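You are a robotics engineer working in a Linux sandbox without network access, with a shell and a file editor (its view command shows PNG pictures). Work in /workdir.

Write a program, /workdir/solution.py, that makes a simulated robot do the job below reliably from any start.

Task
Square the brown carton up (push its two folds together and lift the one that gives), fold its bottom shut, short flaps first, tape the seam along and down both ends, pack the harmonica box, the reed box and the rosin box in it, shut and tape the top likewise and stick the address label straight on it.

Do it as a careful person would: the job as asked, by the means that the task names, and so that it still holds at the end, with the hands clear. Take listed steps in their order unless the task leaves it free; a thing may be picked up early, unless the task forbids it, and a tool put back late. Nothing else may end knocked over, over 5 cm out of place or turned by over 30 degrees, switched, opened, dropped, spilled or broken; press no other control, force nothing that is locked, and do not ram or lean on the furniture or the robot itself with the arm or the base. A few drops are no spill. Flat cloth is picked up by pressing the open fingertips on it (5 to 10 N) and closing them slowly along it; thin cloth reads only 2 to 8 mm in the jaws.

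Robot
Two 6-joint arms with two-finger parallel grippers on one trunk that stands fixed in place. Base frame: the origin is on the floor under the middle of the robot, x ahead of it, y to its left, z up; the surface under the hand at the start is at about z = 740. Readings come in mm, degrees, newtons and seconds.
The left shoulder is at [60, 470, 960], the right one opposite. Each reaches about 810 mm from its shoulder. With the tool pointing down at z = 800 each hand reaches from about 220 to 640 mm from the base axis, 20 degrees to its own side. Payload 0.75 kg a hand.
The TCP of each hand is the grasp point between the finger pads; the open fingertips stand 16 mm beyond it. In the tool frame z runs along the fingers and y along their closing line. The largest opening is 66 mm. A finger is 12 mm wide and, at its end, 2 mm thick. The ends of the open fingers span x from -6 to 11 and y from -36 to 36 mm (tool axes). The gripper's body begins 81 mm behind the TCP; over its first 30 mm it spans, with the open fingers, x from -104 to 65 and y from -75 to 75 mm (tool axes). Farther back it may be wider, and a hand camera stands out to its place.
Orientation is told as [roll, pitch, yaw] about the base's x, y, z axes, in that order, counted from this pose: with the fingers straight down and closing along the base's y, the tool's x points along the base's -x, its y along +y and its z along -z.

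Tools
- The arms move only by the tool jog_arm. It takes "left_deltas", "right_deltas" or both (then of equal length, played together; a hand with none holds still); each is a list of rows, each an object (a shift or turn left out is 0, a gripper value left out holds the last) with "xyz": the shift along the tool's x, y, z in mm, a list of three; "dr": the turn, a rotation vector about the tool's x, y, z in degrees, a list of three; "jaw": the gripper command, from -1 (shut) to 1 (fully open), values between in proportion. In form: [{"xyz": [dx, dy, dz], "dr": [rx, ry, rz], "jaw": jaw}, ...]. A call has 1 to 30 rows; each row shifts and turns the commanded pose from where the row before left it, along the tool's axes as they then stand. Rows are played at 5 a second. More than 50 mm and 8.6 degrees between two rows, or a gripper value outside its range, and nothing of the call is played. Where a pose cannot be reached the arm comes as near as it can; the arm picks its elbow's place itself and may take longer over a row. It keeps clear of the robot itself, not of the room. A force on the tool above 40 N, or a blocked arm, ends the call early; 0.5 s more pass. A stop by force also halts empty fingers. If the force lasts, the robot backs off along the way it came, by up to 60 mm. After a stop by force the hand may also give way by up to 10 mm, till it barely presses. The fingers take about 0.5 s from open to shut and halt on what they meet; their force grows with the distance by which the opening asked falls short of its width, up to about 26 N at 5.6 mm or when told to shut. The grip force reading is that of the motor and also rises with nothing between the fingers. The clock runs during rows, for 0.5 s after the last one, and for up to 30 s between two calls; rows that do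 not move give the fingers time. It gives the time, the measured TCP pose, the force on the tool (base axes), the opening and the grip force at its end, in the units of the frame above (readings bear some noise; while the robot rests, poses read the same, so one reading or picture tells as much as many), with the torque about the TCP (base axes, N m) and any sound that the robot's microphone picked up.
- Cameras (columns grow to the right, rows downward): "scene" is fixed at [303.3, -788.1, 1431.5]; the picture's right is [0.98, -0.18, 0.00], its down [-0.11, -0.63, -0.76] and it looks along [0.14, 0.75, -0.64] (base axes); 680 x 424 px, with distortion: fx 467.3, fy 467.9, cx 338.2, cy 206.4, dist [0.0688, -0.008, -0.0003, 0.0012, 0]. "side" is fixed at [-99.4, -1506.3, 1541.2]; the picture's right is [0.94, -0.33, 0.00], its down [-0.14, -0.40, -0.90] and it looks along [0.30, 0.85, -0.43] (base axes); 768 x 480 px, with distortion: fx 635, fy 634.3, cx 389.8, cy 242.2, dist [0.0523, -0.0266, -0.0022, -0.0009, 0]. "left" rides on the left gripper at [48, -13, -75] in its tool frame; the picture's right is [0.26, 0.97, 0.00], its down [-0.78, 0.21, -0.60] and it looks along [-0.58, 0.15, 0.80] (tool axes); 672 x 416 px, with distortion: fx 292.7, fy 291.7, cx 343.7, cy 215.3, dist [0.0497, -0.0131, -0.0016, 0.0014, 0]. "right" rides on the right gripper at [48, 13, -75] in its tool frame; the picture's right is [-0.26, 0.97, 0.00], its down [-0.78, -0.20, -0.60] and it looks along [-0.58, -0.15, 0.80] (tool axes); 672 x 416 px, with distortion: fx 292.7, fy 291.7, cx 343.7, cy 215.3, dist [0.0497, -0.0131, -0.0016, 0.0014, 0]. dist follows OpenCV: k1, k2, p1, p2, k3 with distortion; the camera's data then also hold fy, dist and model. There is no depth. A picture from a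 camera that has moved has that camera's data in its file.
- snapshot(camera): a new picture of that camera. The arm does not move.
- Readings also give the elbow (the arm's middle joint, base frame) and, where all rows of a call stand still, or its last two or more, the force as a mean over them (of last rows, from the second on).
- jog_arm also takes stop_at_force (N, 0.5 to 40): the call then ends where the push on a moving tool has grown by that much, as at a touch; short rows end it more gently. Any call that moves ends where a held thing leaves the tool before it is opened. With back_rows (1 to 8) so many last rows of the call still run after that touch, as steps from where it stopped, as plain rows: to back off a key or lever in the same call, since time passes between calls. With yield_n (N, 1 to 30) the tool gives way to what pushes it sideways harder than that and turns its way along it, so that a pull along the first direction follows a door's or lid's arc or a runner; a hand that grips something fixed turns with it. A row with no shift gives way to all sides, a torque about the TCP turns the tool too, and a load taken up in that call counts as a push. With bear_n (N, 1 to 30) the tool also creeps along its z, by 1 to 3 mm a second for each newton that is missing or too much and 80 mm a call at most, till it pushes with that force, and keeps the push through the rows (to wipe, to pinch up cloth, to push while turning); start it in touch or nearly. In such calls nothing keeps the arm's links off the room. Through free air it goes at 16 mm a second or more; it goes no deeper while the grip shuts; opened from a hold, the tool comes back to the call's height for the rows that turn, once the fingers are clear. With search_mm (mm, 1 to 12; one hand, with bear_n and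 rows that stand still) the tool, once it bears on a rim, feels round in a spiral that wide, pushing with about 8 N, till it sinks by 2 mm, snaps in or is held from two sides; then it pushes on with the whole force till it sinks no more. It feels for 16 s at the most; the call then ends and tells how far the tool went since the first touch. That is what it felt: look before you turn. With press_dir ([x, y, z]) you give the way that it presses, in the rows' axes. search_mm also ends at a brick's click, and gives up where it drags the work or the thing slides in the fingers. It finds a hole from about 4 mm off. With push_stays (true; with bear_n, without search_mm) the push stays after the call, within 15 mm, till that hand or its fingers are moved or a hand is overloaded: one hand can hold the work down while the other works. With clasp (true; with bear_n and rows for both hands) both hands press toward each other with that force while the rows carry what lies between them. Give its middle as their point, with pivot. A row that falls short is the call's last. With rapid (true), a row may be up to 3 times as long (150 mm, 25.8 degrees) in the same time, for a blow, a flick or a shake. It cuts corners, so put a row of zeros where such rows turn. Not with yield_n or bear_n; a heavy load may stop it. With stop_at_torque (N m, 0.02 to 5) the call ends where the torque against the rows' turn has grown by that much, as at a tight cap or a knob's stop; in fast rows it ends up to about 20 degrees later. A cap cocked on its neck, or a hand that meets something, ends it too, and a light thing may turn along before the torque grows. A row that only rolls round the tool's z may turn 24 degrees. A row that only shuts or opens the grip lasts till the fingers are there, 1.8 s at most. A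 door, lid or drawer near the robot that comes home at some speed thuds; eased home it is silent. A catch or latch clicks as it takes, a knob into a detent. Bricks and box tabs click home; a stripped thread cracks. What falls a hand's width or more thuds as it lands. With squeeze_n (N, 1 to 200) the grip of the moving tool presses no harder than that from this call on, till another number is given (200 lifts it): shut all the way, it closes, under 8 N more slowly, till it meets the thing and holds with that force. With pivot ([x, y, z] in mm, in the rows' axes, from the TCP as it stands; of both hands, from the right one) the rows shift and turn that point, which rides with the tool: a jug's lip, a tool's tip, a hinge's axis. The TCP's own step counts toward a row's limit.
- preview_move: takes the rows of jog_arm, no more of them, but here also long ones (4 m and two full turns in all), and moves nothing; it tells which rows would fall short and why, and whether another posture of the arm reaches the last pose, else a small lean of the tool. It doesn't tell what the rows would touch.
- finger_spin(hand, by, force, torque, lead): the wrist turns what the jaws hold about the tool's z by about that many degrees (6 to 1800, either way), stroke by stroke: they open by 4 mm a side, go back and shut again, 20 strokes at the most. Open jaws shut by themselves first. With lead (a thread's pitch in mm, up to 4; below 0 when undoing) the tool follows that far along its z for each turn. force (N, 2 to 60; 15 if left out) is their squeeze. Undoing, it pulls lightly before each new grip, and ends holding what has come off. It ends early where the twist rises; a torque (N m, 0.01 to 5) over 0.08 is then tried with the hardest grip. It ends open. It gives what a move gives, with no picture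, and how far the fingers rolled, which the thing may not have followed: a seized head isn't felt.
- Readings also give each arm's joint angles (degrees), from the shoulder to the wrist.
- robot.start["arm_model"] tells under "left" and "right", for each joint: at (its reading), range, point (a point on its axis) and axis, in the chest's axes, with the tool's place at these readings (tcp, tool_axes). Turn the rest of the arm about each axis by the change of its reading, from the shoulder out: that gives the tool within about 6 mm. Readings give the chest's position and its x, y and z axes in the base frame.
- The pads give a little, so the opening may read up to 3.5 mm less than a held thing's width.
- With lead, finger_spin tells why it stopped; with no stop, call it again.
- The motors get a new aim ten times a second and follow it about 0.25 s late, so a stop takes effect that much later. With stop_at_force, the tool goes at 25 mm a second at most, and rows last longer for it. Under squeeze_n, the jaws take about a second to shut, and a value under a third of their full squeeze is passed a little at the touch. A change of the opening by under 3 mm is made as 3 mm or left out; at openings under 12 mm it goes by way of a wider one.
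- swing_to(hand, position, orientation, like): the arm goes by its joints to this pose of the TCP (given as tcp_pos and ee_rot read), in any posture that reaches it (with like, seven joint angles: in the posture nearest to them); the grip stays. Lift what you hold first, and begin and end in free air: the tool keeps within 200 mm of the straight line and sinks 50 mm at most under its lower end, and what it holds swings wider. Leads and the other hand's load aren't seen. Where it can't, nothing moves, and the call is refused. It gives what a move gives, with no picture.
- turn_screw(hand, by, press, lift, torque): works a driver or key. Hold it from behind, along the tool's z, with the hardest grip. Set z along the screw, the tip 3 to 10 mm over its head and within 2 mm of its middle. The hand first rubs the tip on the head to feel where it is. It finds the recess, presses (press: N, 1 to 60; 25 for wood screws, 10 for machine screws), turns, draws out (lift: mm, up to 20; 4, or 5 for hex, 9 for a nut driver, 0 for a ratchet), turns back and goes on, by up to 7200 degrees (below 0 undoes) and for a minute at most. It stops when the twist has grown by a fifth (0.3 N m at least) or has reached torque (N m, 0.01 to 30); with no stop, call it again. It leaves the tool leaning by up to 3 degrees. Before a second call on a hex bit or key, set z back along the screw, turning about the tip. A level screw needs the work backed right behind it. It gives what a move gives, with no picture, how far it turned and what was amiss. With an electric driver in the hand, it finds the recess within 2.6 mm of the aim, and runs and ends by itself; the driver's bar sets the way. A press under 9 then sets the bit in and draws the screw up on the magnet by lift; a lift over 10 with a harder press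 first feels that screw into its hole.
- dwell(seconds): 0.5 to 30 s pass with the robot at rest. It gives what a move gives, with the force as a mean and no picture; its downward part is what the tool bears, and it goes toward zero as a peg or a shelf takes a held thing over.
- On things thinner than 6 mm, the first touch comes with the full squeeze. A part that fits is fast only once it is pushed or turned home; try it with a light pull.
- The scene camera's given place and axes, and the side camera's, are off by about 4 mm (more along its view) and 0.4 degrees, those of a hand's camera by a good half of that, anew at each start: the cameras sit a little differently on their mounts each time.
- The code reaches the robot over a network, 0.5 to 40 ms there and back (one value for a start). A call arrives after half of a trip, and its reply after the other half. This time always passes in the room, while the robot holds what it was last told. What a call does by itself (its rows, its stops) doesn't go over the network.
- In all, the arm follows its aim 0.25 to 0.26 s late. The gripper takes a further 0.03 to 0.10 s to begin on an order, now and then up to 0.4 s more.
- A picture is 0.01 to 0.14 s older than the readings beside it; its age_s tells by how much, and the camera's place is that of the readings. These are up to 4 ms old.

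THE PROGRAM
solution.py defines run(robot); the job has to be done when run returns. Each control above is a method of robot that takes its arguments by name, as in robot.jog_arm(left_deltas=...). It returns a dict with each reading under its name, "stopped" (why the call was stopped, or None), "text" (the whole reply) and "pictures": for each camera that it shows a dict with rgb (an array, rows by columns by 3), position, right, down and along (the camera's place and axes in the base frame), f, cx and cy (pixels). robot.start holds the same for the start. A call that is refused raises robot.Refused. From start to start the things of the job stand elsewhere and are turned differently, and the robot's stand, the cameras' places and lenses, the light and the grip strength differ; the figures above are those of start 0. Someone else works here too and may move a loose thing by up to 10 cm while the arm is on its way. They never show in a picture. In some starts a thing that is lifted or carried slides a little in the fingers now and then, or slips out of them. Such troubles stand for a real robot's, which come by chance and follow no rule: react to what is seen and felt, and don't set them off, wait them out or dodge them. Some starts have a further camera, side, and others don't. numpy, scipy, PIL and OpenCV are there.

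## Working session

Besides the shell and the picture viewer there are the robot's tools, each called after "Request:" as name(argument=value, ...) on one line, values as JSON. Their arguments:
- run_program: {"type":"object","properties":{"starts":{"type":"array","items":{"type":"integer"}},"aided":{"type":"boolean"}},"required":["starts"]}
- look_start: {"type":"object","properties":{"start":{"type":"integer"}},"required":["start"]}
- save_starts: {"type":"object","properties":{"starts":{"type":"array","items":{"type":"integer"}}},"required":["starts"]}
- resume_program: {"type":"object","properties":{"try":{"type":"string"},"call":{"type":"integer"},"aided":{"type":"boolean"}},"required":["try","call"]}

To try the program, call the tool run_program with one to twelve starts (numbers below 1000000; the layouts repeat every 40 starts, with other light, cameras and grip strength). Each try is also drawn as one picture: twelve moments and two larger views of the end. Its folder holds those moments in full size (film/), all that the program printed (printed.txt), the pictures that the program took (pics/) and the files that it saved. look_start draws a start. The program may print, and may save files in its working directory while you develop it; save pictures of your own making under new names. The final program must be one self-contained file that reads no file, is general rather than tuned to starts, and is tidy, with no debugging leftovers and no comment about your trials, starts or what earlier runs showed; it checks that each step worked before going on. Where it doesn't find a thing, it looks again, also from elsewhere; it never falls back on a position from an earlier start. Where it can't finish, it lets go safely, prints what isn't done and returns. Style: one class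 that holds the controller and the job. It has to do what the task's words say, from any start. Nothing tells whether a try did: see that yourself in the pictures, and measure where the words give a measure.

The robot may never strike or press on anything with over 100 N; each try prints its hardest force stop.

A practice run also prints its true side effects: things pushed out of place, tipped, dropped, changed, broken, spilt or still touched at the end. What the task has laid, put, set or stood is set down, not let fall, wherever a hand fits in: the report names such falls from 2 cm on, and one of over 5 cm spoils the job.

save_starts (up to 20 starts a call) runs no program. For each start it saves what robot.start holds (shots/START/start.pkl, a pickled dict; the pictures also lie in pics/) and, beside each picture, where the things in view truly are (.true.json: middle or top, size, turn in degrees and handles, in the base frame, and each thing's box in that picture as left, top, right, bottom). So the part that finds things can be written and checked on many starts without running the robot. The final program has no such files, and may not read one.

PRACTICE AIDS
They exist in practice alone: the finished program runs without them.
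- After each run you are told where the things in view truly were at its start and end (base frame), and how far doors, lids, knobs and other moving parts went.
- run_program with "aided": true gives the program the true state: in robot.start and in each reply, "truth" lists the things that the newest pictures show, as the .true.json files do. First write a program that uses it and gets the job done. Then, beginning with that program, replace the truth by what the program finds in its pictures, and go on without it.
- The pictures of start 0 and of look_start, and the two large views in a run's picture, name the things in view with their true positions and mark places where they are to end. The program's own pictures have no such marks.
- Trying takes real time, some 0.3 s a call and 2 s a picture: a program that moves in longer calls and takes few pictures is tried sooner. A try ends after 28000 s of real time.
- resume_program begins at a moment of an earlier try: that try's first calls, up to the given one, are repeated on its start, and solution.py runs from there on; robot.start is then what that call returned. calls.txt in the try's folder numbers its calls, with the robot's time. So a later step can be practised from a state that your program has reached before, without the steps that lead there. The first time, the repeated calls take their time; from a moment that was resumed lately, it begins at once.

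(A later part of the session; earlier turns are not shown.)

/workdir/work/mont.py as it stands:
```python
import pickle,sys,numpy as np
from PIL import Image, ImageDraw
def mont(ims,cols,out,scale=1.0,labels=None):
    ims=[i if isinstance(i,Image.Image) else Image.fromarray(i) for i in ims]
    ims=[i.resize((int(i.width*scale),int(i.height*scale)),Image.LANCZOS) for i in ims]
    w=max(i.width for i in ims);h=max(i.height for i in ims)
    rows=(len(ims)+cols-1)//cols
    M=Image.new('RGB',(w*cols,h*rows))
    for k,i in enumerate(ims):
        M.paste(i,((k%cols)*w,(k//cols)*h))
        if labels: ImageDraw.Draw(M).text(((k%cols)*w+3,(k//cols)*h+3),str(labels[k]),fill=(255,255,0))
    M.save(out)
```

```bash
cd /workdir/work/src; cat 52_stand.py 55_clasp.py 58_pack.py 60_fold.py
```

```text
    def stand_up(self):
        """Takes the lying tube by its upper near flap and stands it at the folding place, that end up."""
        tube, place = placed(self.things["carton"].frame, TUBE), self.folding_place()
        swing = turn_between(tube[1], place[1])[2]

        def tipped(pitch, lift):
            """The tube pitched up over its far lower edge, which is drawn to its place on the way."""
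            late = max(pitch, 60)
            frame = tube[1] @ rz((late - 60) / 30 * swing)
            first = tube[0] + tube[1] @ vec(85 * cos(self.things["carton"].extras[0]), -TALL, 0)
            last = place[0] + frame @ (vec(0, -BREADTH, 0) + rx(90 - late) @ vec(0, 2 * BREADTH, 2 * TALL))
            axes = frame @ rx(90 - pitch)
            centre = first + min(pitch / 50, 1) * (last - first) - axes @ vec(0, BREADTH, TALL)
            return vec(*centre[:2], TABLE + BREADTH * cos(pitch) + TALL * sin(pitch) + lift), axes

        track = [tipped(*step) for step in zip((0, 10, 20, 30, 40, 50, 60, 68, 76, 84, 90), (0, 2, 3, 4, 6, 8, 8, 5, 4, 3, 0))]

        def way(*hold):
            return [on_tube(track[0], *hold, 50), *[on_tube(box, *hold) for box in track], on_tube(track[-1], *hold, 50)]

        self.grip({LEFT: 48})
        poses, _ = self.ready_one(LEFT, way, TUBE_HOLDS, ignore=("carton",))
        self.confirm("carton", LEFT)
        self.go(LEFT, poses[1], step=10)
        self.grip({LEFT: 0})
        self.check_grip(LEFT, "flap", 3)
        self.hope_for(upturned_shape, shifted(place, (TALL + WALL) * UP), (0,) * 4)
        self.show("pinched")
        self.go(LEFT, *poses[2:-1], step=10, angle=3)
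        self.grip({LEFT: 40})
        self.go(LEFT, poses[-1], step=10)
        self.show("free")
        self.review()

    # ---- Moving the whole carton

    def tow(self, place):
        """Slides the open carton to place, holding it by a long flap."""
        carton = self.things["carton"]
        track = between(carton.frame, level(*place[0][:2], carton.frame[0][2], yaw_of(place)), 4)

        def way(side, *hold):
            steps = [(track[0], 45), *[(top, 0) for top in track], (track[-1], 45)]
            return [on_flap(top, side, carton.extras[1 + side], *hold, back) for top, back in steps]

        tilts = (85, 75, 62) if carton.extras[3] > 75 else (50, 40, 25)
        self.grip({LEFT: 36})
        poses, _ = self.ready_one(LEFT, way, itertools.product((-1, 1), tilts, (0, 180)), ignore=("carton",))
        self.confirm("carton")
        self.go(LEFT, poses[1], step=8)
        self.grip({LEFT: 0})
        self.check_grip(LEFT, "flap", 3)
        self.hope_for(frame=track[-1])
        self.go(LEFT, *poses[2:-1], step=8, angle=3, hold=1)
        self.settle({LEFT: poses[-2]}, axes=(1, 1, 0))
        self.show("towed")
        self.go(LEFT, poses[-2], hold=1)
        self.grip({LEFT: 36})
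        self.go(LEFT, poses[-1], step=10)
        self.review()

    def turn_over(self):
        """Lifts the taped carton between the finger pads, rolls it over and sets it down at the packing place."""
        place = self.packing_place()
        top = self.things["carton"].frame
        goal = level(max(place[0][0] + 15, self.edge + BREADTH + 5), -90, top[0][2], yaw_of(place))
        if any(apart(top, goal) > (50, 14)):
            self.drag("carton", goal, TURNING_SPOTS, HANDS)
        top = self.things["carton"].frame
        swing = turn_between(top[1], place[1])[2]
        first, last = top[0] - 72 * UP, place[0] + 72 * UP
        aloft = vec(*(first + last)[:2] / 2, TABLE + 240)
        steps = [(first + 15 * UP, 0, 25), (first, 0, 4), (first, 0, 0), (first + 90 * UP, 0, 0),
                 *[(aloft, over, 0) for over in np.linspace(0, 180, 9)], *[(last + up * UP, 180, 0) for up in (100, 15, -2)],
                 (last, 180, 6), (last + 15 * UP, 180, 25)]

        def clasp(hand, box, tilt, off):
            inward = vec(-SIDE[hand], 0, 0)
            pose = touching(-(LENGTH + off) * inward, lean(90 + 90 * SIDE[hand], tilt, 180), inward)
            return pressing(hand, placed(box, pose), (0 if off else 12) * box[1] @ inward)

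        def way(hand, sense, skew):
            return [clasp(hand, (middle, top[1] @ rz(swing * over / 180) @ rx(sense * over + skew)), 90 - 12 * cos(over), off) for middle, over, off in steps]

        self.grip({hand: OPENING for hand in HANDS})
        ways, _ = self.ready(way, {hand: [(0,), (18,), (-18,)] for hand in HANDS}, [(1,), (-1,)], ignore=("carton",))
        self.confirm("carton")
        self.follow(part(ways, 1, 3), step=6)
        self.hope_for(upright_shape, shifted(place, UPRIGHT * UP), (0,) * 4)
        self.show("clasp")
        self.follow(part(ways, 3, -2), step=9, angle=4)
        self.show("carried")
        self.follow(part(ways, -2), step=6)
        self.review()

    # ---- Moving the small boxes

    def plan_carry(self, name, frame, routes):
        """The best way to take a small box at frame and set it down along one of routes, lists of its poses; or None."""
        _, width, height = self.things[name].extras
        opening = min(OPENING, width + 16)
        for hand in HANDS:
            plans = []
            for tilt, roll in itertools.product((0, 12, -12, 22, -22, 40, -40), (0, 180)):
                grasp = tip_at((0, 0, 8 - height / 2), lean(0, tilt, roll))
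                tool = placed(frame, grasp)
                first, path = self.rate(hand, [shifted(tool, 70 * UP), tool], (name,), opening)
                if first > 0:
                    fingers = self.balls(hand, path[1], opening)[:2 * len(FINGER)]
                    first = min(first, 2 * room_between(fingers, self.obstacles("table", name)) + 12)
                for route in routes if first > 0 else ():
                    second, later = self.rate(hand, [placed(pose, grasp) for pose in route], (name,), width + 10)
                    if second > 0:
                        plans.append(SimpleNamespace(merit=min(first, second) + 0.05 * (first + second), hand=hand, grasp=grasp,
                                                     opening=opening, first=path[0], later=later[0], route=route))
            if plans:
                return max(plans, key=lambda plan: plan.merit)
        return None

    def draw_near(self, name, routes):
        """Drags a small box that no hand can take to a place at which one can."""
        box = self.things[name]
        start, (length, width, height) = box.frame, box.extras
        spots = [vec(x * (length / 2 - 9), y * (width / 2 - 9), height / 2) for x in (0, 1, -1) for y in (0, 1, -1)]
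        obstacles = self.obstacles("table", name)
        least = min(room_between(footprint(box, start), obstacles), 5) - 2
        for by in sorted(itertools.product(range(-160, 161, 20), repeat=2), key=lambda by: math.hypot(*by))[1:]:
            goal = shifted(start, (*by, 0))
            if (goal[0][0] > self.edge + 25 and all(room_between(footprint(box, frame), obstacles) > least for frame in between(start, goal, 8))
                    and all(self.plan_carry(name, frame, routes) for frame in between(start, goal, 4)[2:]) and self.drag_alone(name, goal, spots)):
                return
        raise RuntimeError(f"no hand finds a way to move the {name}")

    def carry(self, name, routes):
        """Takes a small box and sets it down along the best of routes, lists of its poses."""
        self.handled = name
        for _ in range(3):
            plan = self.plan_carry(name, self.things[name].frame, routes)
            if plan:
                break
            self.draw_near(name, routes)
        else:
            raise RuntimeError(f"the {name} doesn't come within reach")
        hand, (length, width, _) = plan.hand, self.things[name].extras
        self.note(name, hand, plan.grasp[1][:, 2], "score %.0f" % plan.merit)
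        self.clear_for(hand)
        self.grip({hand: OPENING})
        self.travel(hand, plan.first)
        above = shifted(placed(self.confirm(name, hand), plan.grasp), 28 * UP)
        self.go(hand, above)
        tool = placed(self.confirm(name, hand), plan.grasp)
        self.grip({hand: plan.opening})
        self.settle({hand: shifted(tool, 28 * UP)})
        self.nudge(hand, -28 * UP, step=8)
        self.grip({hand: 0}, squeeze_n=10)
        self.show("gripped")
        self.take(hand, name, width, plan.grasp, vec(*[(x * (length - width), 0, 0, width / 2) for x in (-0.5, 0, 0.5)]))
        self.go(hand, shifted(tool, 70 * UP), step=10)
        self.travel(hand, plan.later)
        self.set_down(hand, plan.route, width + 8)

    def check_grip(self, hand, name, width):
        if not max(width - 6, 0.6) < self.gap(hand) < width + 4:
            raise RuntimeError(f"the {name} isn't in the {hand} hand")

    def check_hold(self, hand):
        if self.gap(hand) < 12:
            raise RuntimeError(f"the {self.holds[hand]} has slipped from the {hand} hand")

    def take(self, hand, name, width, grasp, balls, weight=0):
        """Checks that a hand holds a thing, which is these balls in its own frame, and from now on counts it as its load."""
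        self.check_grip(hand, name, width)
        inside = seen_from(grasp, ORIGIN)
        self.holds[hand], self.grasp[hand], self.load[hand] = name, grasp, carried(inside, balls)
        self.burden[hand] = weight, inside[0]
        del self.room[name]

    def set_down(self, hand, route, opening):
        """Takes what a hand holds along route, a list of its poses, lets go of it and comes back the same way."""
        name = self.holds[hand]
        poses = [placed(pose, self.grasp[hand]) for pose in route]
        self.check_hold(hand)
        self.settle({hand: poses[0]})
        poses = [shifted(pose, self.goal(hand)[0] - poses[0][0]) for pose in poses]
        self.go(hand, *poses[1:-1], shifted(poses[-1], 10 * UP), step=12)
        self.go(hand, poses[-1], step=4)
        self.check_hold(hand)
        self.show("down")
        self.unload(hand)
        self.go(hand, poses[-1], hold=1)
        self.grip({hand: opening}, squeeze_n=200)
        self.register(name, moved(self.things[name], level(*route[-1][0], yaw_of(route[-1]))))
        self.handled = None
        self.go(hand, *poses[-2::-1], step=12)
        self.grip({hand: OPENING})

    def unload(self, hand):
        self.holds[hand], self.load[hand], self.burden[hand] = None, np.zeros((0, 4)), (0, np.zeros(3))

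    def pack(self, name):
        """Sets a box into the carton: the two long ones side by side in its middle, the small one on them."""
        top = self.things["carton"].frame
        side = {"reed box": 1, "harmonica box": -1, "rosin box": 0}[name]
        floor = -95 if side else max(self.things[other].extras[2] for other in ITEMS if other != name) - 96
        _, width, height = self.things[name].extras
        rest = floor + width / 2 * sin(15 * abs(side)) + height / 2 * cos(15 * side)
        steps = [(0, 135, 0), (0, 20, 0), (0, rest + 35, 0), (28, rest + 27, 15), (28, rest, 15)]
        self.room["carton"] = blocks(top, *[((s * (LENGTH - 2), 0, -8), (4, 2 * BREADTH, 188)) for s in (1, -1)],
                                     *[((0, s * (BREADTH - 2), -8), (2 * LENGTH, 4, 188)) for s in (1, -1)])
        self.carry(name, [[placed(top, (vec(0, y * side, z), rx(roll * side) @ rz(about))) for y, z, roll in steps] for about in (0, 180)])
        self.register("carton", self.things["carton"])
        self.handled = name
        if not self.is_packed(name):
            raise RuntimeError(f"the {name} isn't in the carton")
        self.handled = None

    def is_packed(self, name):
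        """Looks into the open carton, and tells whether a small box is in it."""
        top = self.things["carton"].frame
        self.clear_for(LEFT)
        view = self.look(LEFT, top[0] - 75 * UP, itertools.product((yaw_of(top), yaw_of(top) + 180), (0, 8), (350, 400)))
        points = carried(top, lattice(range(-110, 111, 5), range(-75, 76, 5), (-65,)))[:, :3]
        shown = sample(likeness(view, ITEM_COLOURS[name]), project(view, self.eye(view), points)[None]) > 0.3
        self.note("inside", name, 25 * shown.sum())
        if 25 * shown.sum() < 700:
            return False
        self.room.pop(name, None)
        self.done.add(f"pack the {name}")
        return True

    # ---- Folding the flaps

    def fold_short(self, over=150):
        """Folds in both short flaps, so far and for so long that they spring back to level."""
        top = self.things["carton"].frame

        def push(hand, tilt, roll, angle, back=0):
            end = SIDE[hand]
            normal = vec(end * cos(angle), 0, sin(angle))
            point = vec(end * 120, 0, -3.5) + 64 * vec(-end * sin(angle), 0, cos(angle)) + (3.5 + back) * normal
            tool = lean(90 + 90 * end, np.interp(angle, (0, 50, 95, 150), (tilt, 42, 42, 8)), roll)
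            return placed(top, touching(point, tool, -normal))

        def way(*hold):
            return [shifted(push(*hold, 0, 15), 45 * UP), push(*hold, 0, 12), *[push(*hold, a) for a in np.linspace(0, over, 10)],
                    push(*hold, 120, 5), push(*hold, 95, 10), backed(push(*hold, 90, 30), 70)]

        self.grip({hand: 0 for hand in HANDS})
        ways, _ = self.ready(way, {hand: list(itertools.product((42, 30), (0, 180))) for hand in HANDS}, ignore=("carton",))
        self.confirm("carton")
        for flaps in ((0, 90, 0, 90), (0, 90, 0, 0), (0, 0, 0, 90)):
            self.hope_for(extras=flaps)
        self.follow(part(ways, 1, -3), step=8)
        for seconds in (4, 8, 16):
            self.settle({hand: ways[hand][-4] for hand in HANDS})
            self.call("dwell", seconds=seconds)
        self.show("dwelt")
        self.follow(part(ways, -3), step=12)
        self.review()

    def fold_long(self, side, angle=80):
        """Takes a long flap by its left edge and turns it in, pressing the carton on the table meanwhile."""
        top, flaps = self.things["carton"].frame, self.things["carton"].extras.copy()
        angles = np.linspace(flaps[1 + side], angle, 9)

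        def way(*hold):
            steps = [(angles[0], 55), *[(a, 0) for a in angles], (0.75 * angle, 0), (0.5 * angle, 0), (0.5 * angle, 55)]
            return [on_flap(top, side, a, *hold, back) for a, back in steps]

        self.grip({LEFT: 36})
        poses, _ = self.ready_one(LEFT, way, itertools.product((85, 75), (0, 180)), ignore=("carton",))
        self.confirm("carton")
        self.go(LEFT, poses[1], step=8)
        self.grip({LEFT: 0})
        self.check_grip(LEFT, "flap", 3)
        flaps[1 + side] = 38
        self.hope_for(extras=flaps)
        self.show("pinched")
        forces = np.interp(angles, (0, 20, 45, 80), (8, 9, 5, 2.5))
        self.go(LEFT, *[pressing(LEFT, pose, -force * UP, (0, 0, 0)) for pose, force in zip(poses[1:], forces)], step=6, hold=3)
        self.show("folded")
        self.go(LEFT, *poses[-3:-1], step=8)
        self.grip({LEFT: 36})
        self.go(LEFT, poses[-1], step=10)
        self.review()

    def hold_shut(self, force=14):
        """Presses the near long flap down with the right hand, then both with the open left fingers astride the seam."""
        top = self.things["carton"].frame

        def helper(tilt, roll, angle, back=0):
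            normal = vec(0, -cos(angle), sin(angle))
            point = vec(70, 1.75 - BREADTH, 0) + 58 * vec(0, sin(angle), cos(angle)) + (1.75 + back) * normal
            return placed(top, touching(point, lean(90, tilt, roll), -normal))

        def press(tilt, roll, height):
            return placed(top, tip_at((-75, np.interp(height, (5, 52), (-3, 13)), 2 + height), lean(0, tilt, roll)))

        def way(hand, *hold):
            if hand == LEFT:
                return [press(*hold, 95)] * 6 + [press(*hold, height) for height in (52, 25, 0)]
            return [shifted(helper(*hold, 30, 20), 35 * UP), *[helper(*hold, a) for a in (35, 50, 65, 78, 88, 88, 88, 88)]]

        self.grip({LEFT: OPENING, RIGHT: 0})
        ways, holds = self.ready(way, {LEFT: list(itertools.product((35, 45), (0, 180))),
                                       RIGHT: list(itertools.product((25, 40), (0, 180)))}, ignore=("carton",))
        self.confirm("carton")
        for angle in (90, 53):
            self.hope_for(extras=(angle, 90, angle, 90))
        self.follow(part(ways, 1, 6), step=8)
        self.settle({RIGHT: ways[RIGHT][5]})
        self.show("near")
        self.things["carton"].extras[0] = 88
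        top = self.glance("carton")
        poses = way(LEFT, *holds[LEFT])
        self.go(LEFT, *poses[6:], step=8)
        self.go(LEFT, pressing(LEFT, poses[-1], -force * UP), step=6)
        self.show("both")
        self.nudge(RIGHT, 60 * UP)
        self.things["carton"].extras[:] = 90
        return self.glance("carton")
```

```bash
cd /workdir/work; cat dev.py; cat sec; ls ../runs | tail -30
```

```text
import sys,os,pickle,time,traceback,glob
sys.path.insert(0,'/workdir/work')
os.system('cat %s/*.py > job_copy.py'%os.environ.get('SRC','/workdir/work/src')); sys.path.insert(0,os.getcwd())
from job_copy import *
import job_copy
np.set_printoptions(suppress=True,linewidth=200,precision=1)
LOG=open('log.txt','w')
def log(*a): print(*a,file=LOG,flush=True)
def fr(p): return '(%.0f,%.0f,%.0f)'%(*p[0][:2],yaw_of(p)) if p else 'NONE'
TN={'gun':'blue tape gun','label':'address label','carton':'brown carton','label on top':'address label'}
def true_frame(T,name,like):
    """true frame and extras of a thing, given the truth and the thing as believed"""
    t=T.get(TN.get(name,name))
    if not t: return None
    c=vec(*t['centre']); near=lambda yaw,per:yaw_of(like.frame)+wrap(yaw-yaw_of(like.frame),per); z=like.frame[0][2]
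    if name=='gun': return level(*c[:2],z,t['yaw']),()
    if name.startswith('label'): return level(*c[:2],z,near(t['yaw']+90,180)),()
    if name in ITEMS: return level(*c[:2],z,near(t['yaw'],180)),like.extras
    now=lambda k:T.get(k,{}).get('now',np.nan)
    if like.shape is flat_shape: return level(*(c+rz(t['yaw'])@vec(85,0,0))[:2],z,t['yaw']),()
    if like.shape is tube_shape: return level(*(c+rz(t['yaw'])@vec(85,0,0))[:2],z,t['yaw']),(np.nanmax([now('left wall'),now('right wall'),-1]),)
    yaw=near(t['yaw'],180); ax=rz(yaw); s=1 if (like.frame[0]-c)@ax[:,1]>0 else -1
    end='top' if like.shape is upright_shape else 'bottom'
    ab=('front','back')[::s]; lw=T.get('left wall') or T.get('left %s flap'%end); rw=T.get('right wall') or T.get('right %s flap'%end)
    lr=('left','right')
    if lw and (vec(*lw['centre'])-c)@ax[:,0]>0 or rw and (vec(*rw['centre'])-c)@ax[:,0]<0: lr=lr[::-1]
    return level(*(c+s*86.7*ax[:,1])[:2],z,yaw),tuple(now('%s %s flap'%(k,end)) for k in (ab[0],lr[1],ab[1],lr[0]))
class Dev(Packer):
    fix=True   # replace bad perception by the truth
    stop_at=None; quiet=False
    def __init__(s,robot,state=None):
        s.n=0; s.truth={}; s.k=0; s.ncase=0
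        if state:
            super().__init__(FakeRobot(1)); s.robot=robot
            if not state.startswith('/'):
                r,n=state.split('/'); state=glob.glob(f'/workdir/runs/{r}*/{n}.pkl')[0]
            s.__dict__.update(pickle.load(open(state,'rb'))); s.resumed=True
        else: super().__init__(robot); s.resumed=False
    def survey(s):
        if s.resumed: return
        t0=time.time(); super().survey(); log('SURVEY t=%.0f'%s.last['clock'],'edge',s.edge,s.end,'off',s.offset['left'],s.offset['right'],'real %.0f'%(time.time()-t0))
        for n,t in s.things.items(): s.compare('survey',n,t)
    def compare(s,tag,name,t):
        tf=true_frame(s.truth,name,t)
        if not tf: log('   ',tag,name,fr(t.frame),t.extras,'a%.2f'%t.agreement,'no truth'); return False
        e=vec(*(t.frame[0]-tf[0][0])[:2],wrap(yaw_of(t.frame)-yaw_of(tf[0]))); ee=t.extras-vec(*tf[1]); tr=s.truth[TN.get(name,name)]
        bad=np.abs(e).max()>7 or len(ee) and np.nanmax(np.abs(np.append(ee,0)))>9
        log('   ',tag,name,t.shape.__name__[:6] if name=='carton' else '',fr(tf[0]),vec(*tf[1]) if name=='carton' else '','err',e,ee.round() if name=='carton' else '','a%.2f'%t.agreement,'tilt',tr['tilt'],'BAD' if bad else '')
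        if bad and s.fix: t.frame=tf[0]; t.extras=np.where(np.isnan(vec(*tf[1])),t.extras,vec(*tf[1]))
        return bad
    def save(s,name):
        d={k:v for k,v in s.__dict__.items() if k not in('robot','debug')}; d['last']={k:v for k,v in s.last.items() if k not in('pictures','truth')}
        pickle.dump(d,open(name+'.pkl','wb'))
    def stage(s,name):
        s.k+=1; s.save('s%d'%s.k); log('== s%d #%d t=%.0f %s %s'%(s.k,s.n,s.last['clock'],time.strftime('%H:%M'),name))
        if s.stop_at and s.stop_at in name: raise SystemExit
    def call(s,name,**k):
        s.n+=1; r=super().call(name,**k)
        if r.get('stopped'): log('  STOP #%d'%s.n,r['stopped'][:160])
        for ln in r.get('text','').splitlines():
            if 'heard' in ln.lower() and ('snap' in ln or 'rip' not in ln): log('  SOUND #%d'%s.n,ln[:200])
        if name=='snapshot': s.truth.update({t['name'].replace('brown carton ',''):t for t in r.get('truth',[])})
        return r
    def snap(s,camera):
        v=super().snap(camera); v.n=s.n; v.sum=int(v.rgb.sum()); return v
    def identify(s,guesses,views,*a,**k):
        s.ncase+=1
        case=dict(guesses=[{**vars(g),'shape':g.shape.__name__} for g in guesses],views=s.dump_views(views),cal=s.cal(),truth=s.truth,name=s.seeking)
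        pickle.dump(case,open('case%03d.pkl'%s.ncase,'wb'))
        r=super().identify(guesses,views,*a,**k); tag='case%d/%d'%(s.ncase,len(views))
        if r is None:
            log('   ',tag,s.seeking,'NOT FOUND')
            if s.fix:
                g=guesses[0]; r=thing(g.shape,g.colour,g.frame,g.extras); s.compare('guess',s.seeking,r)
        else: s.compare(tag,s.seeking,r)
        return r
    def locate(s,name,*a,**k): s.seeking=name; s.truth={}; return super().locate(name,*a,**k)
    def glance(s,name,*a,**k): s.seeking=name; s.truth={}; return super().glance(name,*a,**k)
    def in_hand(s,hand,spread):
        s.truth={}; s.ncase+=1; name=s.holds[hand]; snaps=[]; snap=s.snap
        s.snap=lambda c:(snaps.append(snap(c)),snaps[-1])[1]
        try: g=super().in_hand(hand,spread)
        finally:
            del s.snap; t=s.truth.get(TN[name],{}); nominal=placed(s.pose(hand),seen_from(s.grasp[hand],ORIGIN))
            pickle.dump(dict(guesses=[dict(shape=s.things[name].shape.__name__,colour=s.things[name].colour,frame=nominal,extras=())],views=s.dump_views(snaps),cal=s.cal(),truth=s.truth,name=name,pose=s.pose(hand),spread=spread),open('case%03d.pkl'%s.ncase,'wb'))
        f=placed(s.pose(hand),seen_from(g,ORIGIN)); d=seen_from(nominal,f)
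        log('    case%d in_hand'%s.ncase,name,'shift',d[0],'turn',turn_between(np.eye(3),d[1]),'fit',f[0],'tilt %.1f'%np.degrees(np.arccos(f[1][2,2])),'pitch %.1f'%np.degrees(np.arcsin(-f[1][2,0])),'truth',{k:v for k,v in t.items() if k in('centre','yaw','tilt')})
        return g
    def dump_views(s,views): return [{k:v for k,v in vars(v).items() if k in('camera','told','distortion','focal','centre','read','n','sum')} for v in views]
    def cal(s): return {k:getattr(s,k) for k in('offset','shift','skew','grey')}
    def note(s,*a): log('  ',*a)
    def say(s,tag='',hs=HANDS):
        log(tag,'#%d'%s.n,*['%s p%s e%s F%s g%.1f'%(h[0].upper(),s.pose(h)[0].round().astype(int),s.miss(h).round().astype(int),np.round(s.last[h+'_force']).astype(int),s.gap(h)) for h in hs])
    def show(s,tag='',cams=('scene',),hs=HANDS):
        s.truth={}
        for c in cams: s.call('snapshot',camera=c if c in s.skew else 'scene')
        s.say(tag,hs); T=s.truth; c=T.get('brown carton',{})
        log('     carton',c.get('centre'),c.get('yaw'),c.get('tilt'),' '.join('%s=%d'%(''.join(w[0] for w in k.split()),t['now']) for k,t in sorted(T.items()) if 'now' in t and t['now'] and k!='back wall'),
            *[(k[:5],t['centre'],t['yaw'],t['tilt']) for k,t in T.items() if k.endswith(s.holds[LEFT] or '#') or k.endswith(s.holds[RIGHT] or '#')])
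    def roller(s,top,grasp):
        p,R=s.pose(RIGHT); r=p+R@((ROLLER-grasp[0])@grasp[1]); log('     roller',(r-top[0])@top[1],'heard',len(s.heard),set(s.heard))
    def go_on(s):
        try: s.finish(); log('FINISHED t=%.0f'%s.last['clock'],'not done:',[j for j in JOB if j not in s.done])
        except SystemExit: log('STOPPED')
        except Exception: log('FAILED',traceback.format_exc()[-900:])
        s.show('end',('scene','side'))
class FakeRobot:
    Refused=KeyError
    def __init__(s,i=1): s.start=pickle.load(open(f'/workdir/shots/{i}/start.pkl','rb'))
def why(b,hand,poses,ignore=('carton',),other=None,gap=None,absent=()):
    out=[]
    if not all(inverse(hand,p) for p in poses): return 'unreach %s'%[(i,round(np.linalg.norm(p[0]-HAND*p[1][:,2]-SHOULDER[hand]))) for i,p in enumerate(poses) if not inverse(hand,p)]
    for first in inverse(hand,poses[0]):
        f=b.chain({hand:poses[1:]},{hand:first},60,15)
        if not f: out.append('jump'); continue
        P=np.array(f[0][hand]); names=list(b.room)
        cl={n:min(b.clearance(hand,q,[m for m in names if m!=n],None,False,gap) for q in P) for n in names if n not in ignore}
        cl['self']=min(b.clearance(hand,q,names,None,False,gap) for q in P)-.01
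        if other is not None: cl['other']=min(b.clearance(hand,q,names,other,False,gap) for q in P)
        n=min(cl,key=cl.get)
        out.append('q4 %d..%d q5 %d..%d q6 %d..%d q3>%d q2<%d %s %d first %d'%(P[:,3].min(),P[:,3].max(),P[:,4].min(),P[:,4].max(),P[:,5].min(),P[:,5].max(),P[:,2].min(),P[:,1].max(),n,cl[n],b.clearance(hand,first,absent,other,True,gap)))
    return out
def _ready(s,way,options,common=((),),**k):
    try: return Packer.ready(s,way,options,common,**k)
    except RuntimeError:
        for hand in options:
            kk={'ignore':(),'other':s.other_arm(hand) if len(options)==1 else None,**k}
            for o in sorted([(*c,*o) for c in common for o in options[hand]],key=lambda o:-s.rate(hand,way(hand,*o),**kk)[0])[:3]: s.note('WHY',hand,o,why(s,hand,way(hand,*o),**kk))
        raise
Dev.ready=_ready
class Dry(Dev):
    def call(s,name,**k):
        for h in HANDS:
            rows=k.get(h+'_deltas') or [{}]
            if 'jaw' in rows[-1]: s.last[h+'_finger_gap']=(rows[-1]['jaw']+1)*33
            q=s.aimed[h]-s.offset[h]; p,R=forward(h,q); s.last[h+'_joint angles']=np.insert(q,2,0); s.last[h+'_tcp_pos']=p
            s.last[h+'_ee_rot']=Rotation.from_matrix(R@DOWN.T).as_euler('xyz',degrees=True)
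        s.last['clock']+=k.get('seconds',.5)+.2*max(len(k.get(h+'_deltas',[])) for h in HANDS); s.n+=1
        s.heard+=['rip']
        return {'stopped':None}
    def swing(s,hand,target): s.aimed[hand]=target; return Packer.swing(s,hand,target)
    def note(s,*a):
        s.notes.append(' '.join(str(x) for x in a))
        if a[0]=='TROUBLE': raise Exception(a[1])
    def stage(s,name): s.notes.append('== '+name); s.at=name
    def show(s,*a,**k): pass
    def roller(s,*a): pass
    def snap(s,c): return SimpleNamespace(camera='scene',told=(vec(0,0,2000),DOWN),distortion=[0]*5,focal=vec(1,1),centre=vec(1,1),likeness={c:np.ones((4,4),np.float32) for c in HUES},balanced=np.ones((4,4,3),np.float32))
    def survey(s): pass
    def check_grip(s,*a): pass
    def check_hold(s,*a): pass
    def brownness(s,view,balls): return np.full(len(balls),.7 if len(s.notes)%1==0 and s.flip() else .4)
    def flip(s): s.fl=not getattr(s,'fl',False); return s.fl
    def in_hand(s,hand,spread): return s.grasp[hand]
    def is_packed(s,name):
        top=s.things['carton'].frame; s.clear_for(LEFT); s.look(LEFT, top[0] - 75 * UP, itertools.product((yaw_of(top), yaw_of(top) + 180), (0, 8), (350, 400))); s.room.pop(name,None); return True
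    def touch_table(s,*a): pass
    def identify(s,guesses,views,*a,**k): return guesses[0]
def resumed(robot,cls=Dev,runs='0[5-9]*'):
    """the Dev whose saved state matches this moment"""
    st=robot.start
    for f in sorted(glob.glob(f'/workdir/runs/{runs}/log.txt'))[::-1]:
        for k,t in re.findall(r'== (s\d+) #\d+ t=(\d+)',open(f).read()):
            if abs(float(t)-st['clock'])<40:
                p=os.path.dirname(f)+'/'+k+'.pkl'; l=pickle.load(open(p,'rb'))['last']
                if max(np.abs(vec(*l[h+'_joint angles'])-st[h+'_joint angles']).max() for h in HANDS)<.35 and max(abs(l[h+'_finger_gap']-st[h+'_finger_gap']) for h in HANDS)<1 and abs(l['clock']-st['clock'])<25:
                    log('resuming',p); b=cls(robot,p); b.fix=False; return b
    raise Exception('no state')
#!/bin/bash
# sec run start pattern : the log sections whose header matches
awk -v p="$3" '/^== /{on=($0~p)} on' /workdir/runs/$1_start$2/log.txt | grep -v "chosen" | sed 's/brown carton //g' | awk '/^     carton/{sub(/^ +carton/," |"); printf "%s",$0; next}{printf "\n%s",$0}' | sed 's/\.0\([],) ]\)/\1/g; s/  */ /g' | cut -c1-${4:-220}
059_start16
059_start19
059_start20
059_start21
059_start26
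059_start29
059_start39
059_start5
059_start8
060_start11
061_start11
062_start11
063_start11
064_start11
065_start11
066_start11
067_start11
068_start0
068_start1
068_start11
068_start12
068_start14
068_start16
068_start2
068_start20
068_start39
068_start8
069_start16
070_start16
071_start16
```

```bash
cd /workdir; grep -n "^==\|TROUBLE\|SURVEY" runs/068_start12/log.txt | cut -c1-150 | head -40; work/sec 068 12 "turn the carton" 260 | head -24
```

```text
1:== s1 #0 t=0 18:54 look the table over
2:SURVEY t=108 edge 304.0 448.0 off [ 1.2  0.1 -0.5 -3.3 -2.5 -1.4] [-1.7 -0.6 -0.5  5.9  1.2 -1.4] real 114
9:== s2 #41 t=108 18:56 put the reed box aside
17:== s3 #66 t=156 18:56 put the harmonica box aside
25:== s4 #90 t=182 18:57 put the rosin box aside
33:== s5 #116 t=212 18:57 slide the flat carton clear
41:== s6 #134 t=239 18:58 square the carton
68:== s7 #183 t=391 19:00 stand the carton up
78:== s8 #204 t=424 19:01 fold the short bottom flaps
86:== s9 #229 t=488 19:02 fold the far bottom flap
96:== s10 #252 t=522 19:02 fold the near bottom flap
106:== s11 #275 t=558 19:03 move the carton for taping its bottom
114:== s12 #299 t=583 19:03 tape the bottom
159:== s13 #382 t=747 19:07 turn the carton over
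166:   TROUBLE there is no room or reach for the next move
167:== s14 #383 t=749 19:07 recover
171:== s15 #394 t=765 19:07 turn the carton over
178:   TROUBLE there is no room or reach for the next move
179:== s16 #395 t=767 19:07 recover
183:== s17 #406 t=779 19:07 turn the carton over
190:   TROUBLE there is no room or reach for the next move
191:== s18 #407 t=781 19:07 recover
195:== s19 #418 t=793 19:08 turn the carton over
202:   TROUBLE there is no room or reach for the next move
203:== s20 #419 t=795 19:08 recover

== s13 #382 t=747 19:07 turn the carton over
 WHY left (array([ 95., -45., 1.]), 13, 90) ['q4 0..2 q5 76..95 q6 -98..-91 q3>21 q2<49 shelf 79 first 58']
 WHY left (array([ 95., -45., 1.]), 13, -90) ['q4 0..2 q5 76..95 q6 80..87 q3>20 q2<50 shelf 79 first 58']
 WHY left (array([95., 45., 1.]), 0, 0) unreach [(0, 667), (1, 648), (2, 620)]
 WHY right (array([ 95., -45., 1.]), 0, 0) ['q4 0. q5 72..88 q6 -11. q3>68 q2<24 shelf 76 first 54']
 WHY right (array([ 95., -45., 1.]), 0, 90) ['q4 0. q5 72..88 q6 77..89 q3>68 q2<23 shelf 76 first 54']
 WHY right (array([ 95., -45., 1.]), 0, -90) ['q4 0. q5 72..88 q6 -101..-90 q3>69 q2<23 shelf 76 first 54']
 TROUBLE there is no room or reach for the next move
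== s15 #394 t=765 19:07 turn the carton over
 WHY left (array([ 95., -45., 1.]), 13, 90) ['q4 0..2 q5 76..95 q6 -99..-91 q3>21 q2<49 shelf 79 first 58']
 WHY left (array([ 95., -45., 1.]), 13, -90) ['q4 0..2 q5 76..95 q6 80..87 q3>20 q2<50 shelf 79 first 58']
 WHY left (array([95., 45., 1.]), 0, 0) unreach [(0, 668), (1, 648), (2, 621)]
 WHY right (array([ 95., -45., 1.]), 0, 0) ['q4 0. q5 72..88 q6 -11. q3>68 q2<24 shelf 76 first 54']
 WHY right (array([ 95., -45., 1.]), 0, 90) ['q4 0. q5 72..88 q6 77..89 q3>68 q2<23 shelf 76 first 54']
 WHY right (array([ 95., -45., 1.]), 0, -90) ['q4 0. q5 72..88 q6 -101..-90 q3>69 q2<23 shelf 76 first 54']
 TROUBLE there is no room or reach for the next move
== s17 #406 t=779 19:07 turn the carton over
 WHY left (array([ 95., -45., 1.]), 13, 90) ['q4 0..2 q5 76..95 q6 -99..-91 q3>21 q2<49 shelf 79 first 58']
 WHY left (array([ 95., -45., 1.]), 13, -90) ['q4 0..2 q5 76..95 q6 80..87 q3>20 q2<50 shelf 79 first 58']
 WHY left (array([95., 45., 1.]), 0, 0) unreach [(0, 668), (1, 648), (2, 621)]
 WHY right (array([ 95., -45., 1.]), 0, 0) ['q4 0. q5 72..88 q6 -11. q3>68 q2<24 shelf 76 first 54']
 WHY right (array([ 95., -45., 1.]), 0, 90) ['q4 0. q5 72..88 q6 77..89 q3>68 q2<23 shelf 76 first 54']
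 WHY right (array([ 95., -45., 1.]), 0, -90) ['q4 0. q5 72..88 q6 -101..-90 q3>69 q2<23 shelf 76 first 54']
```

```bash
cd /workdir; grep -n "^==\|TROUBLE\|SURVEY\|STOP" runs/068_start14/log.txt | cut -c1-190 | head -30; work/sec 068 14 "fold the short|stand the" 260 | head -24; cat work/pic.py
```

```text
1:== s1 #0 t=0 18:54 look the table over
2:SURVEY t=108 edge 208.0 400.0 off [ 1.2 -0.1  0.3 -3.3 -1.4  1.6] [ 0.3 -0.3  0.6 -1.5  2.1 -0.3] real 115
9:== s2 #41 t=108 18:56 move the gun aside
19:== s3 #71 t=154 18:56 put the reed box aside
27:== s4 #99 t=194 18:57 put the harmonica box aside
41:== s5 #144 t=258 18:58 put the rosin box aside
49:== s6 #171 t=291 18:58 slide the flat carton clear
57:== s7 #189 t=318 18:59 square the carton
84:== s8 #235 t=468 19:01 stand the carton up
94:== s9 #256 t=500 19:02 fold the short bottom flaps
97:  STOP #264 stopped in row 5 (right hand): the force on the tool passed its limit at 45 N (the readings are from after the stop); the commanded pose is now the measured one
98:   TROUBLE a move was stopped: stopped in row 5 (right hand): the force on the tool passed its limit at 45 N (the readings are from after the stop); the commanded pose is now the measured
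99:== s10 #264 t=522 19:02 recover
109:   TROUBLE the carton isn't found
110:== s11 #290 t=590 19:04 recover
120:   TROUBLE the carton isn't found
121:== s12 #310 t=648 19:05 recover
131:   TROUBLE the carton isn't found
132:== s13 #330 t=689 19:06 recover
142:   TROUBLE the carton isn't found
143:== s14 #350 t=730 19:07 recover
153:   TROUBLE the carton isn't found
154:== s15 #370 t=771 19:07 recover
164:   TROUBLE the carton isn't found
165:== s16 #390 t=811 19:08 recover
175:   TROUBLE the carton isn't found
176:== s17 #410 t=852 19:09 recover
186:   TROUBLE the carton isn't found
187:== s18 #430 t=894 19:09 recover
197:   TROUBLE the carton isn't found

== s8 #235 t=468 19:01 stand the carton up
 case17/3 carton tube_s (377,-316,-86) [94.2] err [-1. 0.4 0.3] [-0.] a0.74 tilt 0 
pinched #244 L p[ 238 -165 927] e[-1 0 2] F[-1 11 3] g2.6 R p[ 177 -322 1148] e[-2 -2 3] F[ 1 1 -1] g66 | [367, -231, 743] -85 2 bbf=-4 fbf=0 ftf=1 lw=93 rw=93
free #249 L p[ 385 1 1039] e[-1 0 -6] F[ 6 -9 2] g39.6 R p[ 176 -322 1149] e[-2 -2 4] F[ 0 0 -1] g66 | [288, -174, 876] -50 90 bbf=0 btf=1 ftf=1 lw=84 rw=84
 case18/4 carton upturn (354,-118,-50) [ 0. 0. -0.5 -0. ] err [-0.5 -0.9 -0.9] [-1. -3. 1. 0.] a0.51 tilt 90 
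== s9 #256 t=500 19:02 fold the short bottom flaps
 case19/2 carton upturn (354,-118,-50) [ 0. 0. -0.5 -0. ] err [-0.6 -5. -1. ] [ 1. -2. -0. -1.] a0.54 tilt 90 
 STOP #264 stopped in row 5 (right hand): the force on the tool passed its limit at 45 N (the readings are from after the stop); the commanded pose is now the measured one
 TROUBLE a move was stopped: stopped in row 5 (right hand): the force on the tool passed its limit at 45 N (the readings are from after the stop); the commanded pose is now the measured one
import sys,glob,os;sys.path.insert(0,'/workdir/work')
from mont import *
def pics(run,start):
    d=f'/workdir/runs/{run}_start{start}'
    snaps=[int(l.split()[0]) for l in open(d+'/calls.txt') if 'snapshot' in l]
    P=[f for f in sorted(glob.glob(d+'/pics/*.png'),key=lambda f:int(f.split('/')[-1].split('_')[0])) if '/000_' not in f]
    return dict(zip(snaps[len(snaps)-len(P):],P)) if len(P)<=len(snaps) else dict(zip(snaps,P[len(P)-len(snaps):]))
def get(run,start,n,cam):
    P=pics(run,start); return P[max(k for k in P if k<=n and cam in os.path.basename(P[k]))]
if __name__=='__main__':
    # pic.py cols scale crop|- run:start:call:cam ...
    I=[];N=[]
    for a in sys.argv[4:]:
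        run,start,ns,cam=a.split(':')[:4]
        for n in ns.split(','):
            i=Image.open(get(run,start,int(n),cam)).convert('RGB'); crop=(a.split(':')+[sys.argv[3]])[4]
            I.append(i if crop=='-' else i.crop([int(v) for v in crop.split(',')])); N.append(f'{start}:{n}')
    mont(I,int(sys.argv[1]),'/workdir/work/c1.png',float(sys.argv[2]),N)
```

```bash
cd /workdir; sed -n 255,268p runs/068_start14/calls.txt | cut -c1-200; python3 work/pic.py 2 1.6 150,0,560,300 068:14:260,280:scene; sed -n 2,8p runs/068_start12/log.txt | cut -c1-200; sed -n 76,113p runs/068_start12/log.txt | grep case | cut -c1-150;  sed -n 150,158p runs/068_start12/log.txt | cut -c1-150
```

```text
255 499.9 s snapshot
256 499.9 s snapshot
257 502.5 s jog_arm
258 509.3 s jog_arm
259 510.2 s jog_arm
260 513.6 s jog_arm
261 513.6 s snapshot
262 513.6 s snapshot
263 520.3 s jog_arm
264 521.7 s jog_arm
265 523.1 s jog_arm
266 525.4 s jog_arm
267 526.7 s jog_arm
268 529.0 s jog_arm
SURVEY t=108 edge 304.0 448.0 off [ 1.2  0.1 -0.5 -3.3 -2.5 -1.4] [-1.7 -0.6 -0.5  5.9  1.2 -1.4] real 114
    survey carton flat_s (490,-250,-90) [] err [ 3.   3.  -0.2] [] a0.88 tilt 0 
    survey reed box  (483,76,-171)  err [ 3.3  1.5 -0.3]  a0.97 tilt 0 
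    survey harmonica box  (390,198,37)  err [3.6 2.  0.4]  a0.96 tilt 0 
    survey rosin box  (496,236,-109)  err [3.5 1.3 0.2]  a0.90 tilt 0 
    survey gun  (514,-586,10)  err [ 1.8  4.  -0.1]  a0.79 tilt 0 
    survey label  (620,70,-0)  err [ 3.5  1.4 -0. ]  a0.98 tilt 0 
    case13/4 carton upturn (397,-116,-50) [-0.   0.  -1.4 -0. ] err [ 4.2  2.3 -0.6] [-1.  3.  2.  0.] a0.66 tilt 90 
    case14/2 carton upturn (397,-116,-50) [-0.   0.  -1.4 -0. ] err [ 5.4  4.7 -0.7] [-2.  4.  3. -1.] a0.62 tilt 90 
    case15/4 carton upturn (396,-113,-50) [-0.  92.  -1.3 88.2] err [ 3.3  1.4 -0.7] [-1. -2.  1.  2.] a0.65 tilt 90 
    case16/2 carton upturn (396,-113,-50) [-0.  92.  -1.3 88.2] err [ 5.3  3.3 -1.2] [-3. -2.  2.  2.] a0.67 tilt 90 
    case17/4 carton upturn (395,-111,-50) [-0.  92.  39.  88.1] err [ 2.9  2.2 -0.5] [ 0. -2.  2.  2.] a0.59 tilt 90 
    case18/2 carton upturn (395,-111,-50) [-0.  92.  39.  88.1] err [ 5.2  2.2 -1.2] [-3. -2.  1.  2.] a0.58 tilt 90 
    case19/4 carton upturn (394,-115,-51) [39.9 91.9 39.  88.1] err [ 2.5  2.6 -0.2] [ 0. -2.  0.  2.] a0.60 tilt 90 
    case20/2 carton upturn (394,-115,-51) [39.9 91.9 39.  88.1] err [ 5.3  3.5 -0.7] [-2. -2.  1.  2.] a0.57 tilt 90 
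    case21/4 carton upturn (415,-134,-47) [39.9 91.9 39.  88.1] err [2.4 4.1 0.2] [ 1. -2.  2.  2.] a0.78 tilt 90 
   chosen ('left', (-74.03482494140536, 48, 470, 0)) score 32
   chosen ('right', (43.599776838840505, 35, 470, 90)) score 32
    case29/4 carton upturn (421,-127,-44) [90.2 91.8 90.4 91.1] err [ 3.1  2.7 -0.5] [-0. -2. -0. -1.] a0.69 tilt 90 
   chosen ('left', (-89.47141171434461, 55, 300, 0)) score 34
   tape left [67.3 71.3] [41.2 42.8]
   tape left [73.4 74.3] [50.3 51. ]
   chosen ('right', (110.52858828565539, 55, 300, -90)) score 30
   tape right [74.1 74.7] [40.7 41.3]
   tape right [68.2 68.8] [48.8 49.6]
```

View /workdir/work/c1.png

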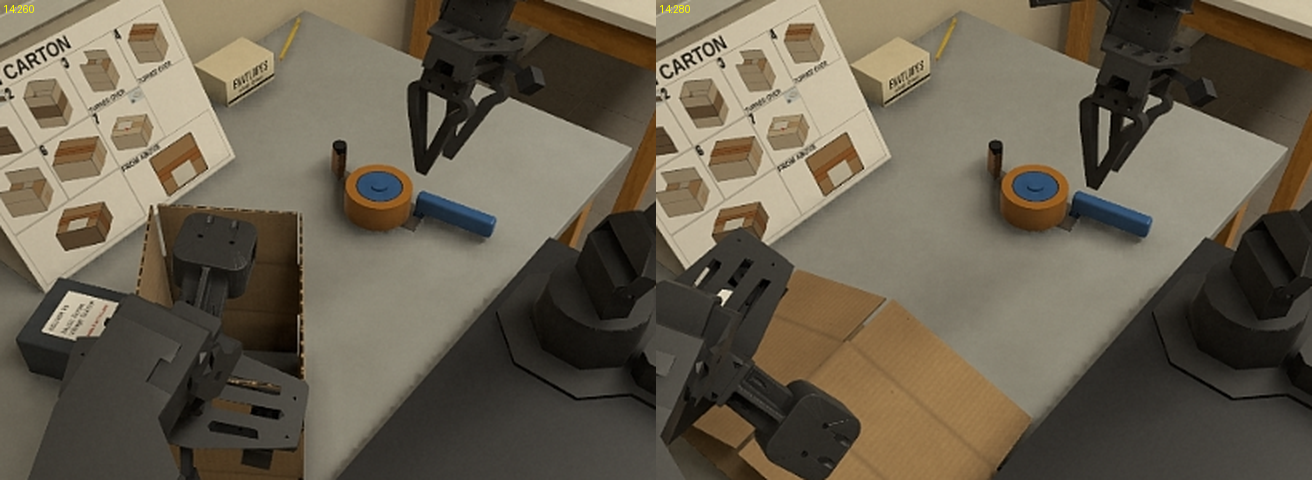

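```bash
cd /workdir; sed -n 94,109p runs/068_start14/log.txt | cut -c1-200; ls runs/068_start14/film runs/068_start14 | head -50 | tr '\n' ' '; for s in 0 1 2 8 11 12 16 20; do echo -n "$s: "; work/sec 068 $s "fold the short bottom" 200 | grep -A1 "case.*/2" | cut -c1-230 | tr '\n' ' '; grep -A1 "fold the short bottom" runs/068_start$s/log.txt | tail -1 | cut -c1-100; done
```

```text
== s9 #256 t=500 19:02 fold the short bottom flaps
   chosen ('left', (42, 180)) ('right', (30, 180)) score 10
    case19/2 carton upturn (354,-118,-50) [ 0.   0.  -0.5 -0. ] err [-0.6 -5.  -1. ] [ 1. -2. -0. -1.] a0.54 tilt 90 
  STOP #264 stopped in row 5 (right hand): the force on the tool passed its limit at 45 N (the readings are from after the stop); the commanded pose is now the measured one
   TROUBLE a move was stopped: stopped in row 5 (right hand): the force on the tool passed its limit at 45 N (the readings are from after the stop); the commanded pose is now the measured one
== s10 #264 t=522 19:02 recover
   chosen ('left', (-78.65211827173098, 35, 470, 90)) score 32
   chosen ('right', (34.72349965421749, 35, 470, 45)) score 32
    case20/4 carton NOT FOUND
   chosen ('left', (-43.652118271730984, 48, 470, 90)) score 31
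   chosen ('right', (99.72349965421749, 48, 470, -90)) score 30
    case21/8 carton NOT FOUND
   chosen ('left', (-83.65211827173098, 48, 470, 45)) score 32
   chosen ('right', (29.72349965421749, 35, 470, 90)) score 31
    case22/12 carton NOT FOUND
   TROUBLE the carton isn't found
runs/068_start14: __pycache__ calls.txt case001.pkl case002.pkl case003.pkl case004.pkl case005.pkl case006.pkl case007.pkl case008.pkl case009.pkl case010.pkl case011.pkl case012.pkl case013.pkl case014.pkl case015.pkl case016.pkl case017.pkl case018.pkl case019.pkl case020.pkl case021.pkl case022.pkl case023.pkl case024.pkl case025.pkl case026.pkl case027.pkl case028.pkl case029.pkl case030.pkl case031.pkl case032.pkl case033.pkl case034.pkl case035.pkl case036.pkl case037.pkl case038.pkl case039.pkl case040.pkl case041.pkl case042.pkl case043.pkl case044.pkl case045.pkl case046.pkl case047.pkl 0:  case36/2 carton upturn (379,-136,-47) [ 0. -0. -1.4 0.3] err [-4.4 4.7 0.3] [-12. 1. 2. 5.] a0.80 tilt 90 BAD dwelt #424 L p[317 -74 884] e[2 0 2] F[0 3 2] g0 R p[ 432 -192 890] e[-3 7 5] F[-2 0 1] g0 | [316, -192, 876] -46 90 bbf=-1 btf=1 ftf=0 lbf=146 ltf=0 lw=89 rbf=145 rw=89    chosen ('left', (42, 180)) ('right', (30, 180)) score 14
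1:  case12/2 carton upturn (360,-137,-50) [ 0.1 0. -1.5 -0. ] err [ 2.4 1.1 -0.1] [-0. 1. 1. 2.] a0.89 tilt 90  dwelt #201 L p[309 -76 891] e[ 3 -1 5] F[-1 1 2] g0 R p[ 416 -199 890] e[-2 6 4] F[-2 1 0] g0 | [290, -186, 876] -50 90 bbf=-1 fbf=0 ftf=0 lbf=136 lw=89 rbf=149 rw=89    chosen ('left', (42, 180)) ('right', (30, 180)) score 11
2:  case20/2 carton upturn (368,-140,-47) [ 0.3 -0. -1.4 0. ] err [-0.9 5.2 -0.6] [-2. 0. 2. 2.] a0.84 tilt 90  dwelt #280 L p[312 -77 892] e[4 1 3] F[-1 4 0] g0 R p[ 423 -196 887] e[-3 5 4] F[-2 -1 1] g0 | [305, -196, 876] -47 90 bbf=-1 btf=1 fbf=0 lbf=141 ltf=0 lw=89 rbf=146 rw=89    chosen ('left', (42, 180)) ('right', (30, 180)) score 13
8:  case20/2 carton upturn (405,-118,-49) [ 0.1 0. -1.3 0.3] err [-0.9 6. 0.4] [-1. -0. 0. 1.] a0.64 tilt 90  dwelt #259 L p[353 -57 889] e[ 4 -2 7] F[ 2 -2 -1] g0 R p[ 456 -176 883] e[-5 6 -1] F[2 2 2] g0 | [338, -171, 876] -47 90 bbf=-1 btf=1 fbf=0 lbf=141 lw=89 rbf=149 rtf=0 rw=89    chosen ('left', (30, 0)) ('right', (30, 180)) score 9
11:  case16/2 carton upturn (359,-137,-51) [ 0. -0. -1.5 0.3] err [-0.5 0.8 0.2] [ 1. -9. 2. 2.] a0.76 tilt 90  dwelt #238 L p[307 -75 888] e[3 0 4] F[0 2 2] g0 R p[ 412 -199 887] e[-3 4 2] F[-2 2 3] g0 | [292, -189, 876] -50 90 bbf=-1 lbf=142 lw=90 rbf=146 rw=90    chosen ('left', (42, 180)) ('right', (30, 180)) score 10
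12:  case14/2 carton upturn (397,-116,-50) [-0. 0. -1.4 -0. ] err [ 5.4 4.7 -0.7] [-2. 4. 3. -1.] a0.62 tilt 90  dwelt #221 L p[353 -52 885] e[3 0 2] F[ 3 -5 2] g0 R p[ 453 -177 887] e[-4 6 3] F[0 2 0] g0 | [330, -169, 876] -50 90 bbf=-1 btf=0 lbf=146 lw=88 rbf=147 rw=88    chosen ('left', (30, 0)) ('right', (30, 180)) score 9
16:  case18/2 carton upturn (406,-118,-48) [-0. 0. -1.4 0. ] err [-0.2 3.3 -0.4] [-4. -1. -1. -1.] a0.57 tilt 90  dwelt #259 L p[351 -59 886] e[ 2 -2 8] F[ 1 -1 1] g0 R p[ 462 -175 889] e[-3 5 2] F[-3 0 1] g0 | [341, -173, 876] -47 90 bbf=-1 ftf=0 lbf=146 lw=88 rbf=147 rw=88    chosen ('left', (30, 0)) ('right', (30, 180)) score 7
20:  case14/2 carton upturn (358,-137,-50) [-0. 0. -1.4 0.3] err [0.5 2. 0.4] [-0. 1. 6. 2.] a0.77 tilt 90  dwelt #211 L p[305 -74 890] e[2 0 4] F[0 1 1] g0 R p[ 410 -199 887] e[-3 5 1] F[1 2 0] g0 | [292, -190, 876] -50 90 bbf=-1 btf=1 lbf=141 lw=91 rbf=146 rw=91    chosen ('left', (42, 180)) ('right', (30, 180)) score 12
```

```bash
cd /workdir; python3 work/pic.py 2 1.0 - 068:14:262:scene 068:14:262,276:side 068:14:276:left
```

```text
(no output)
```

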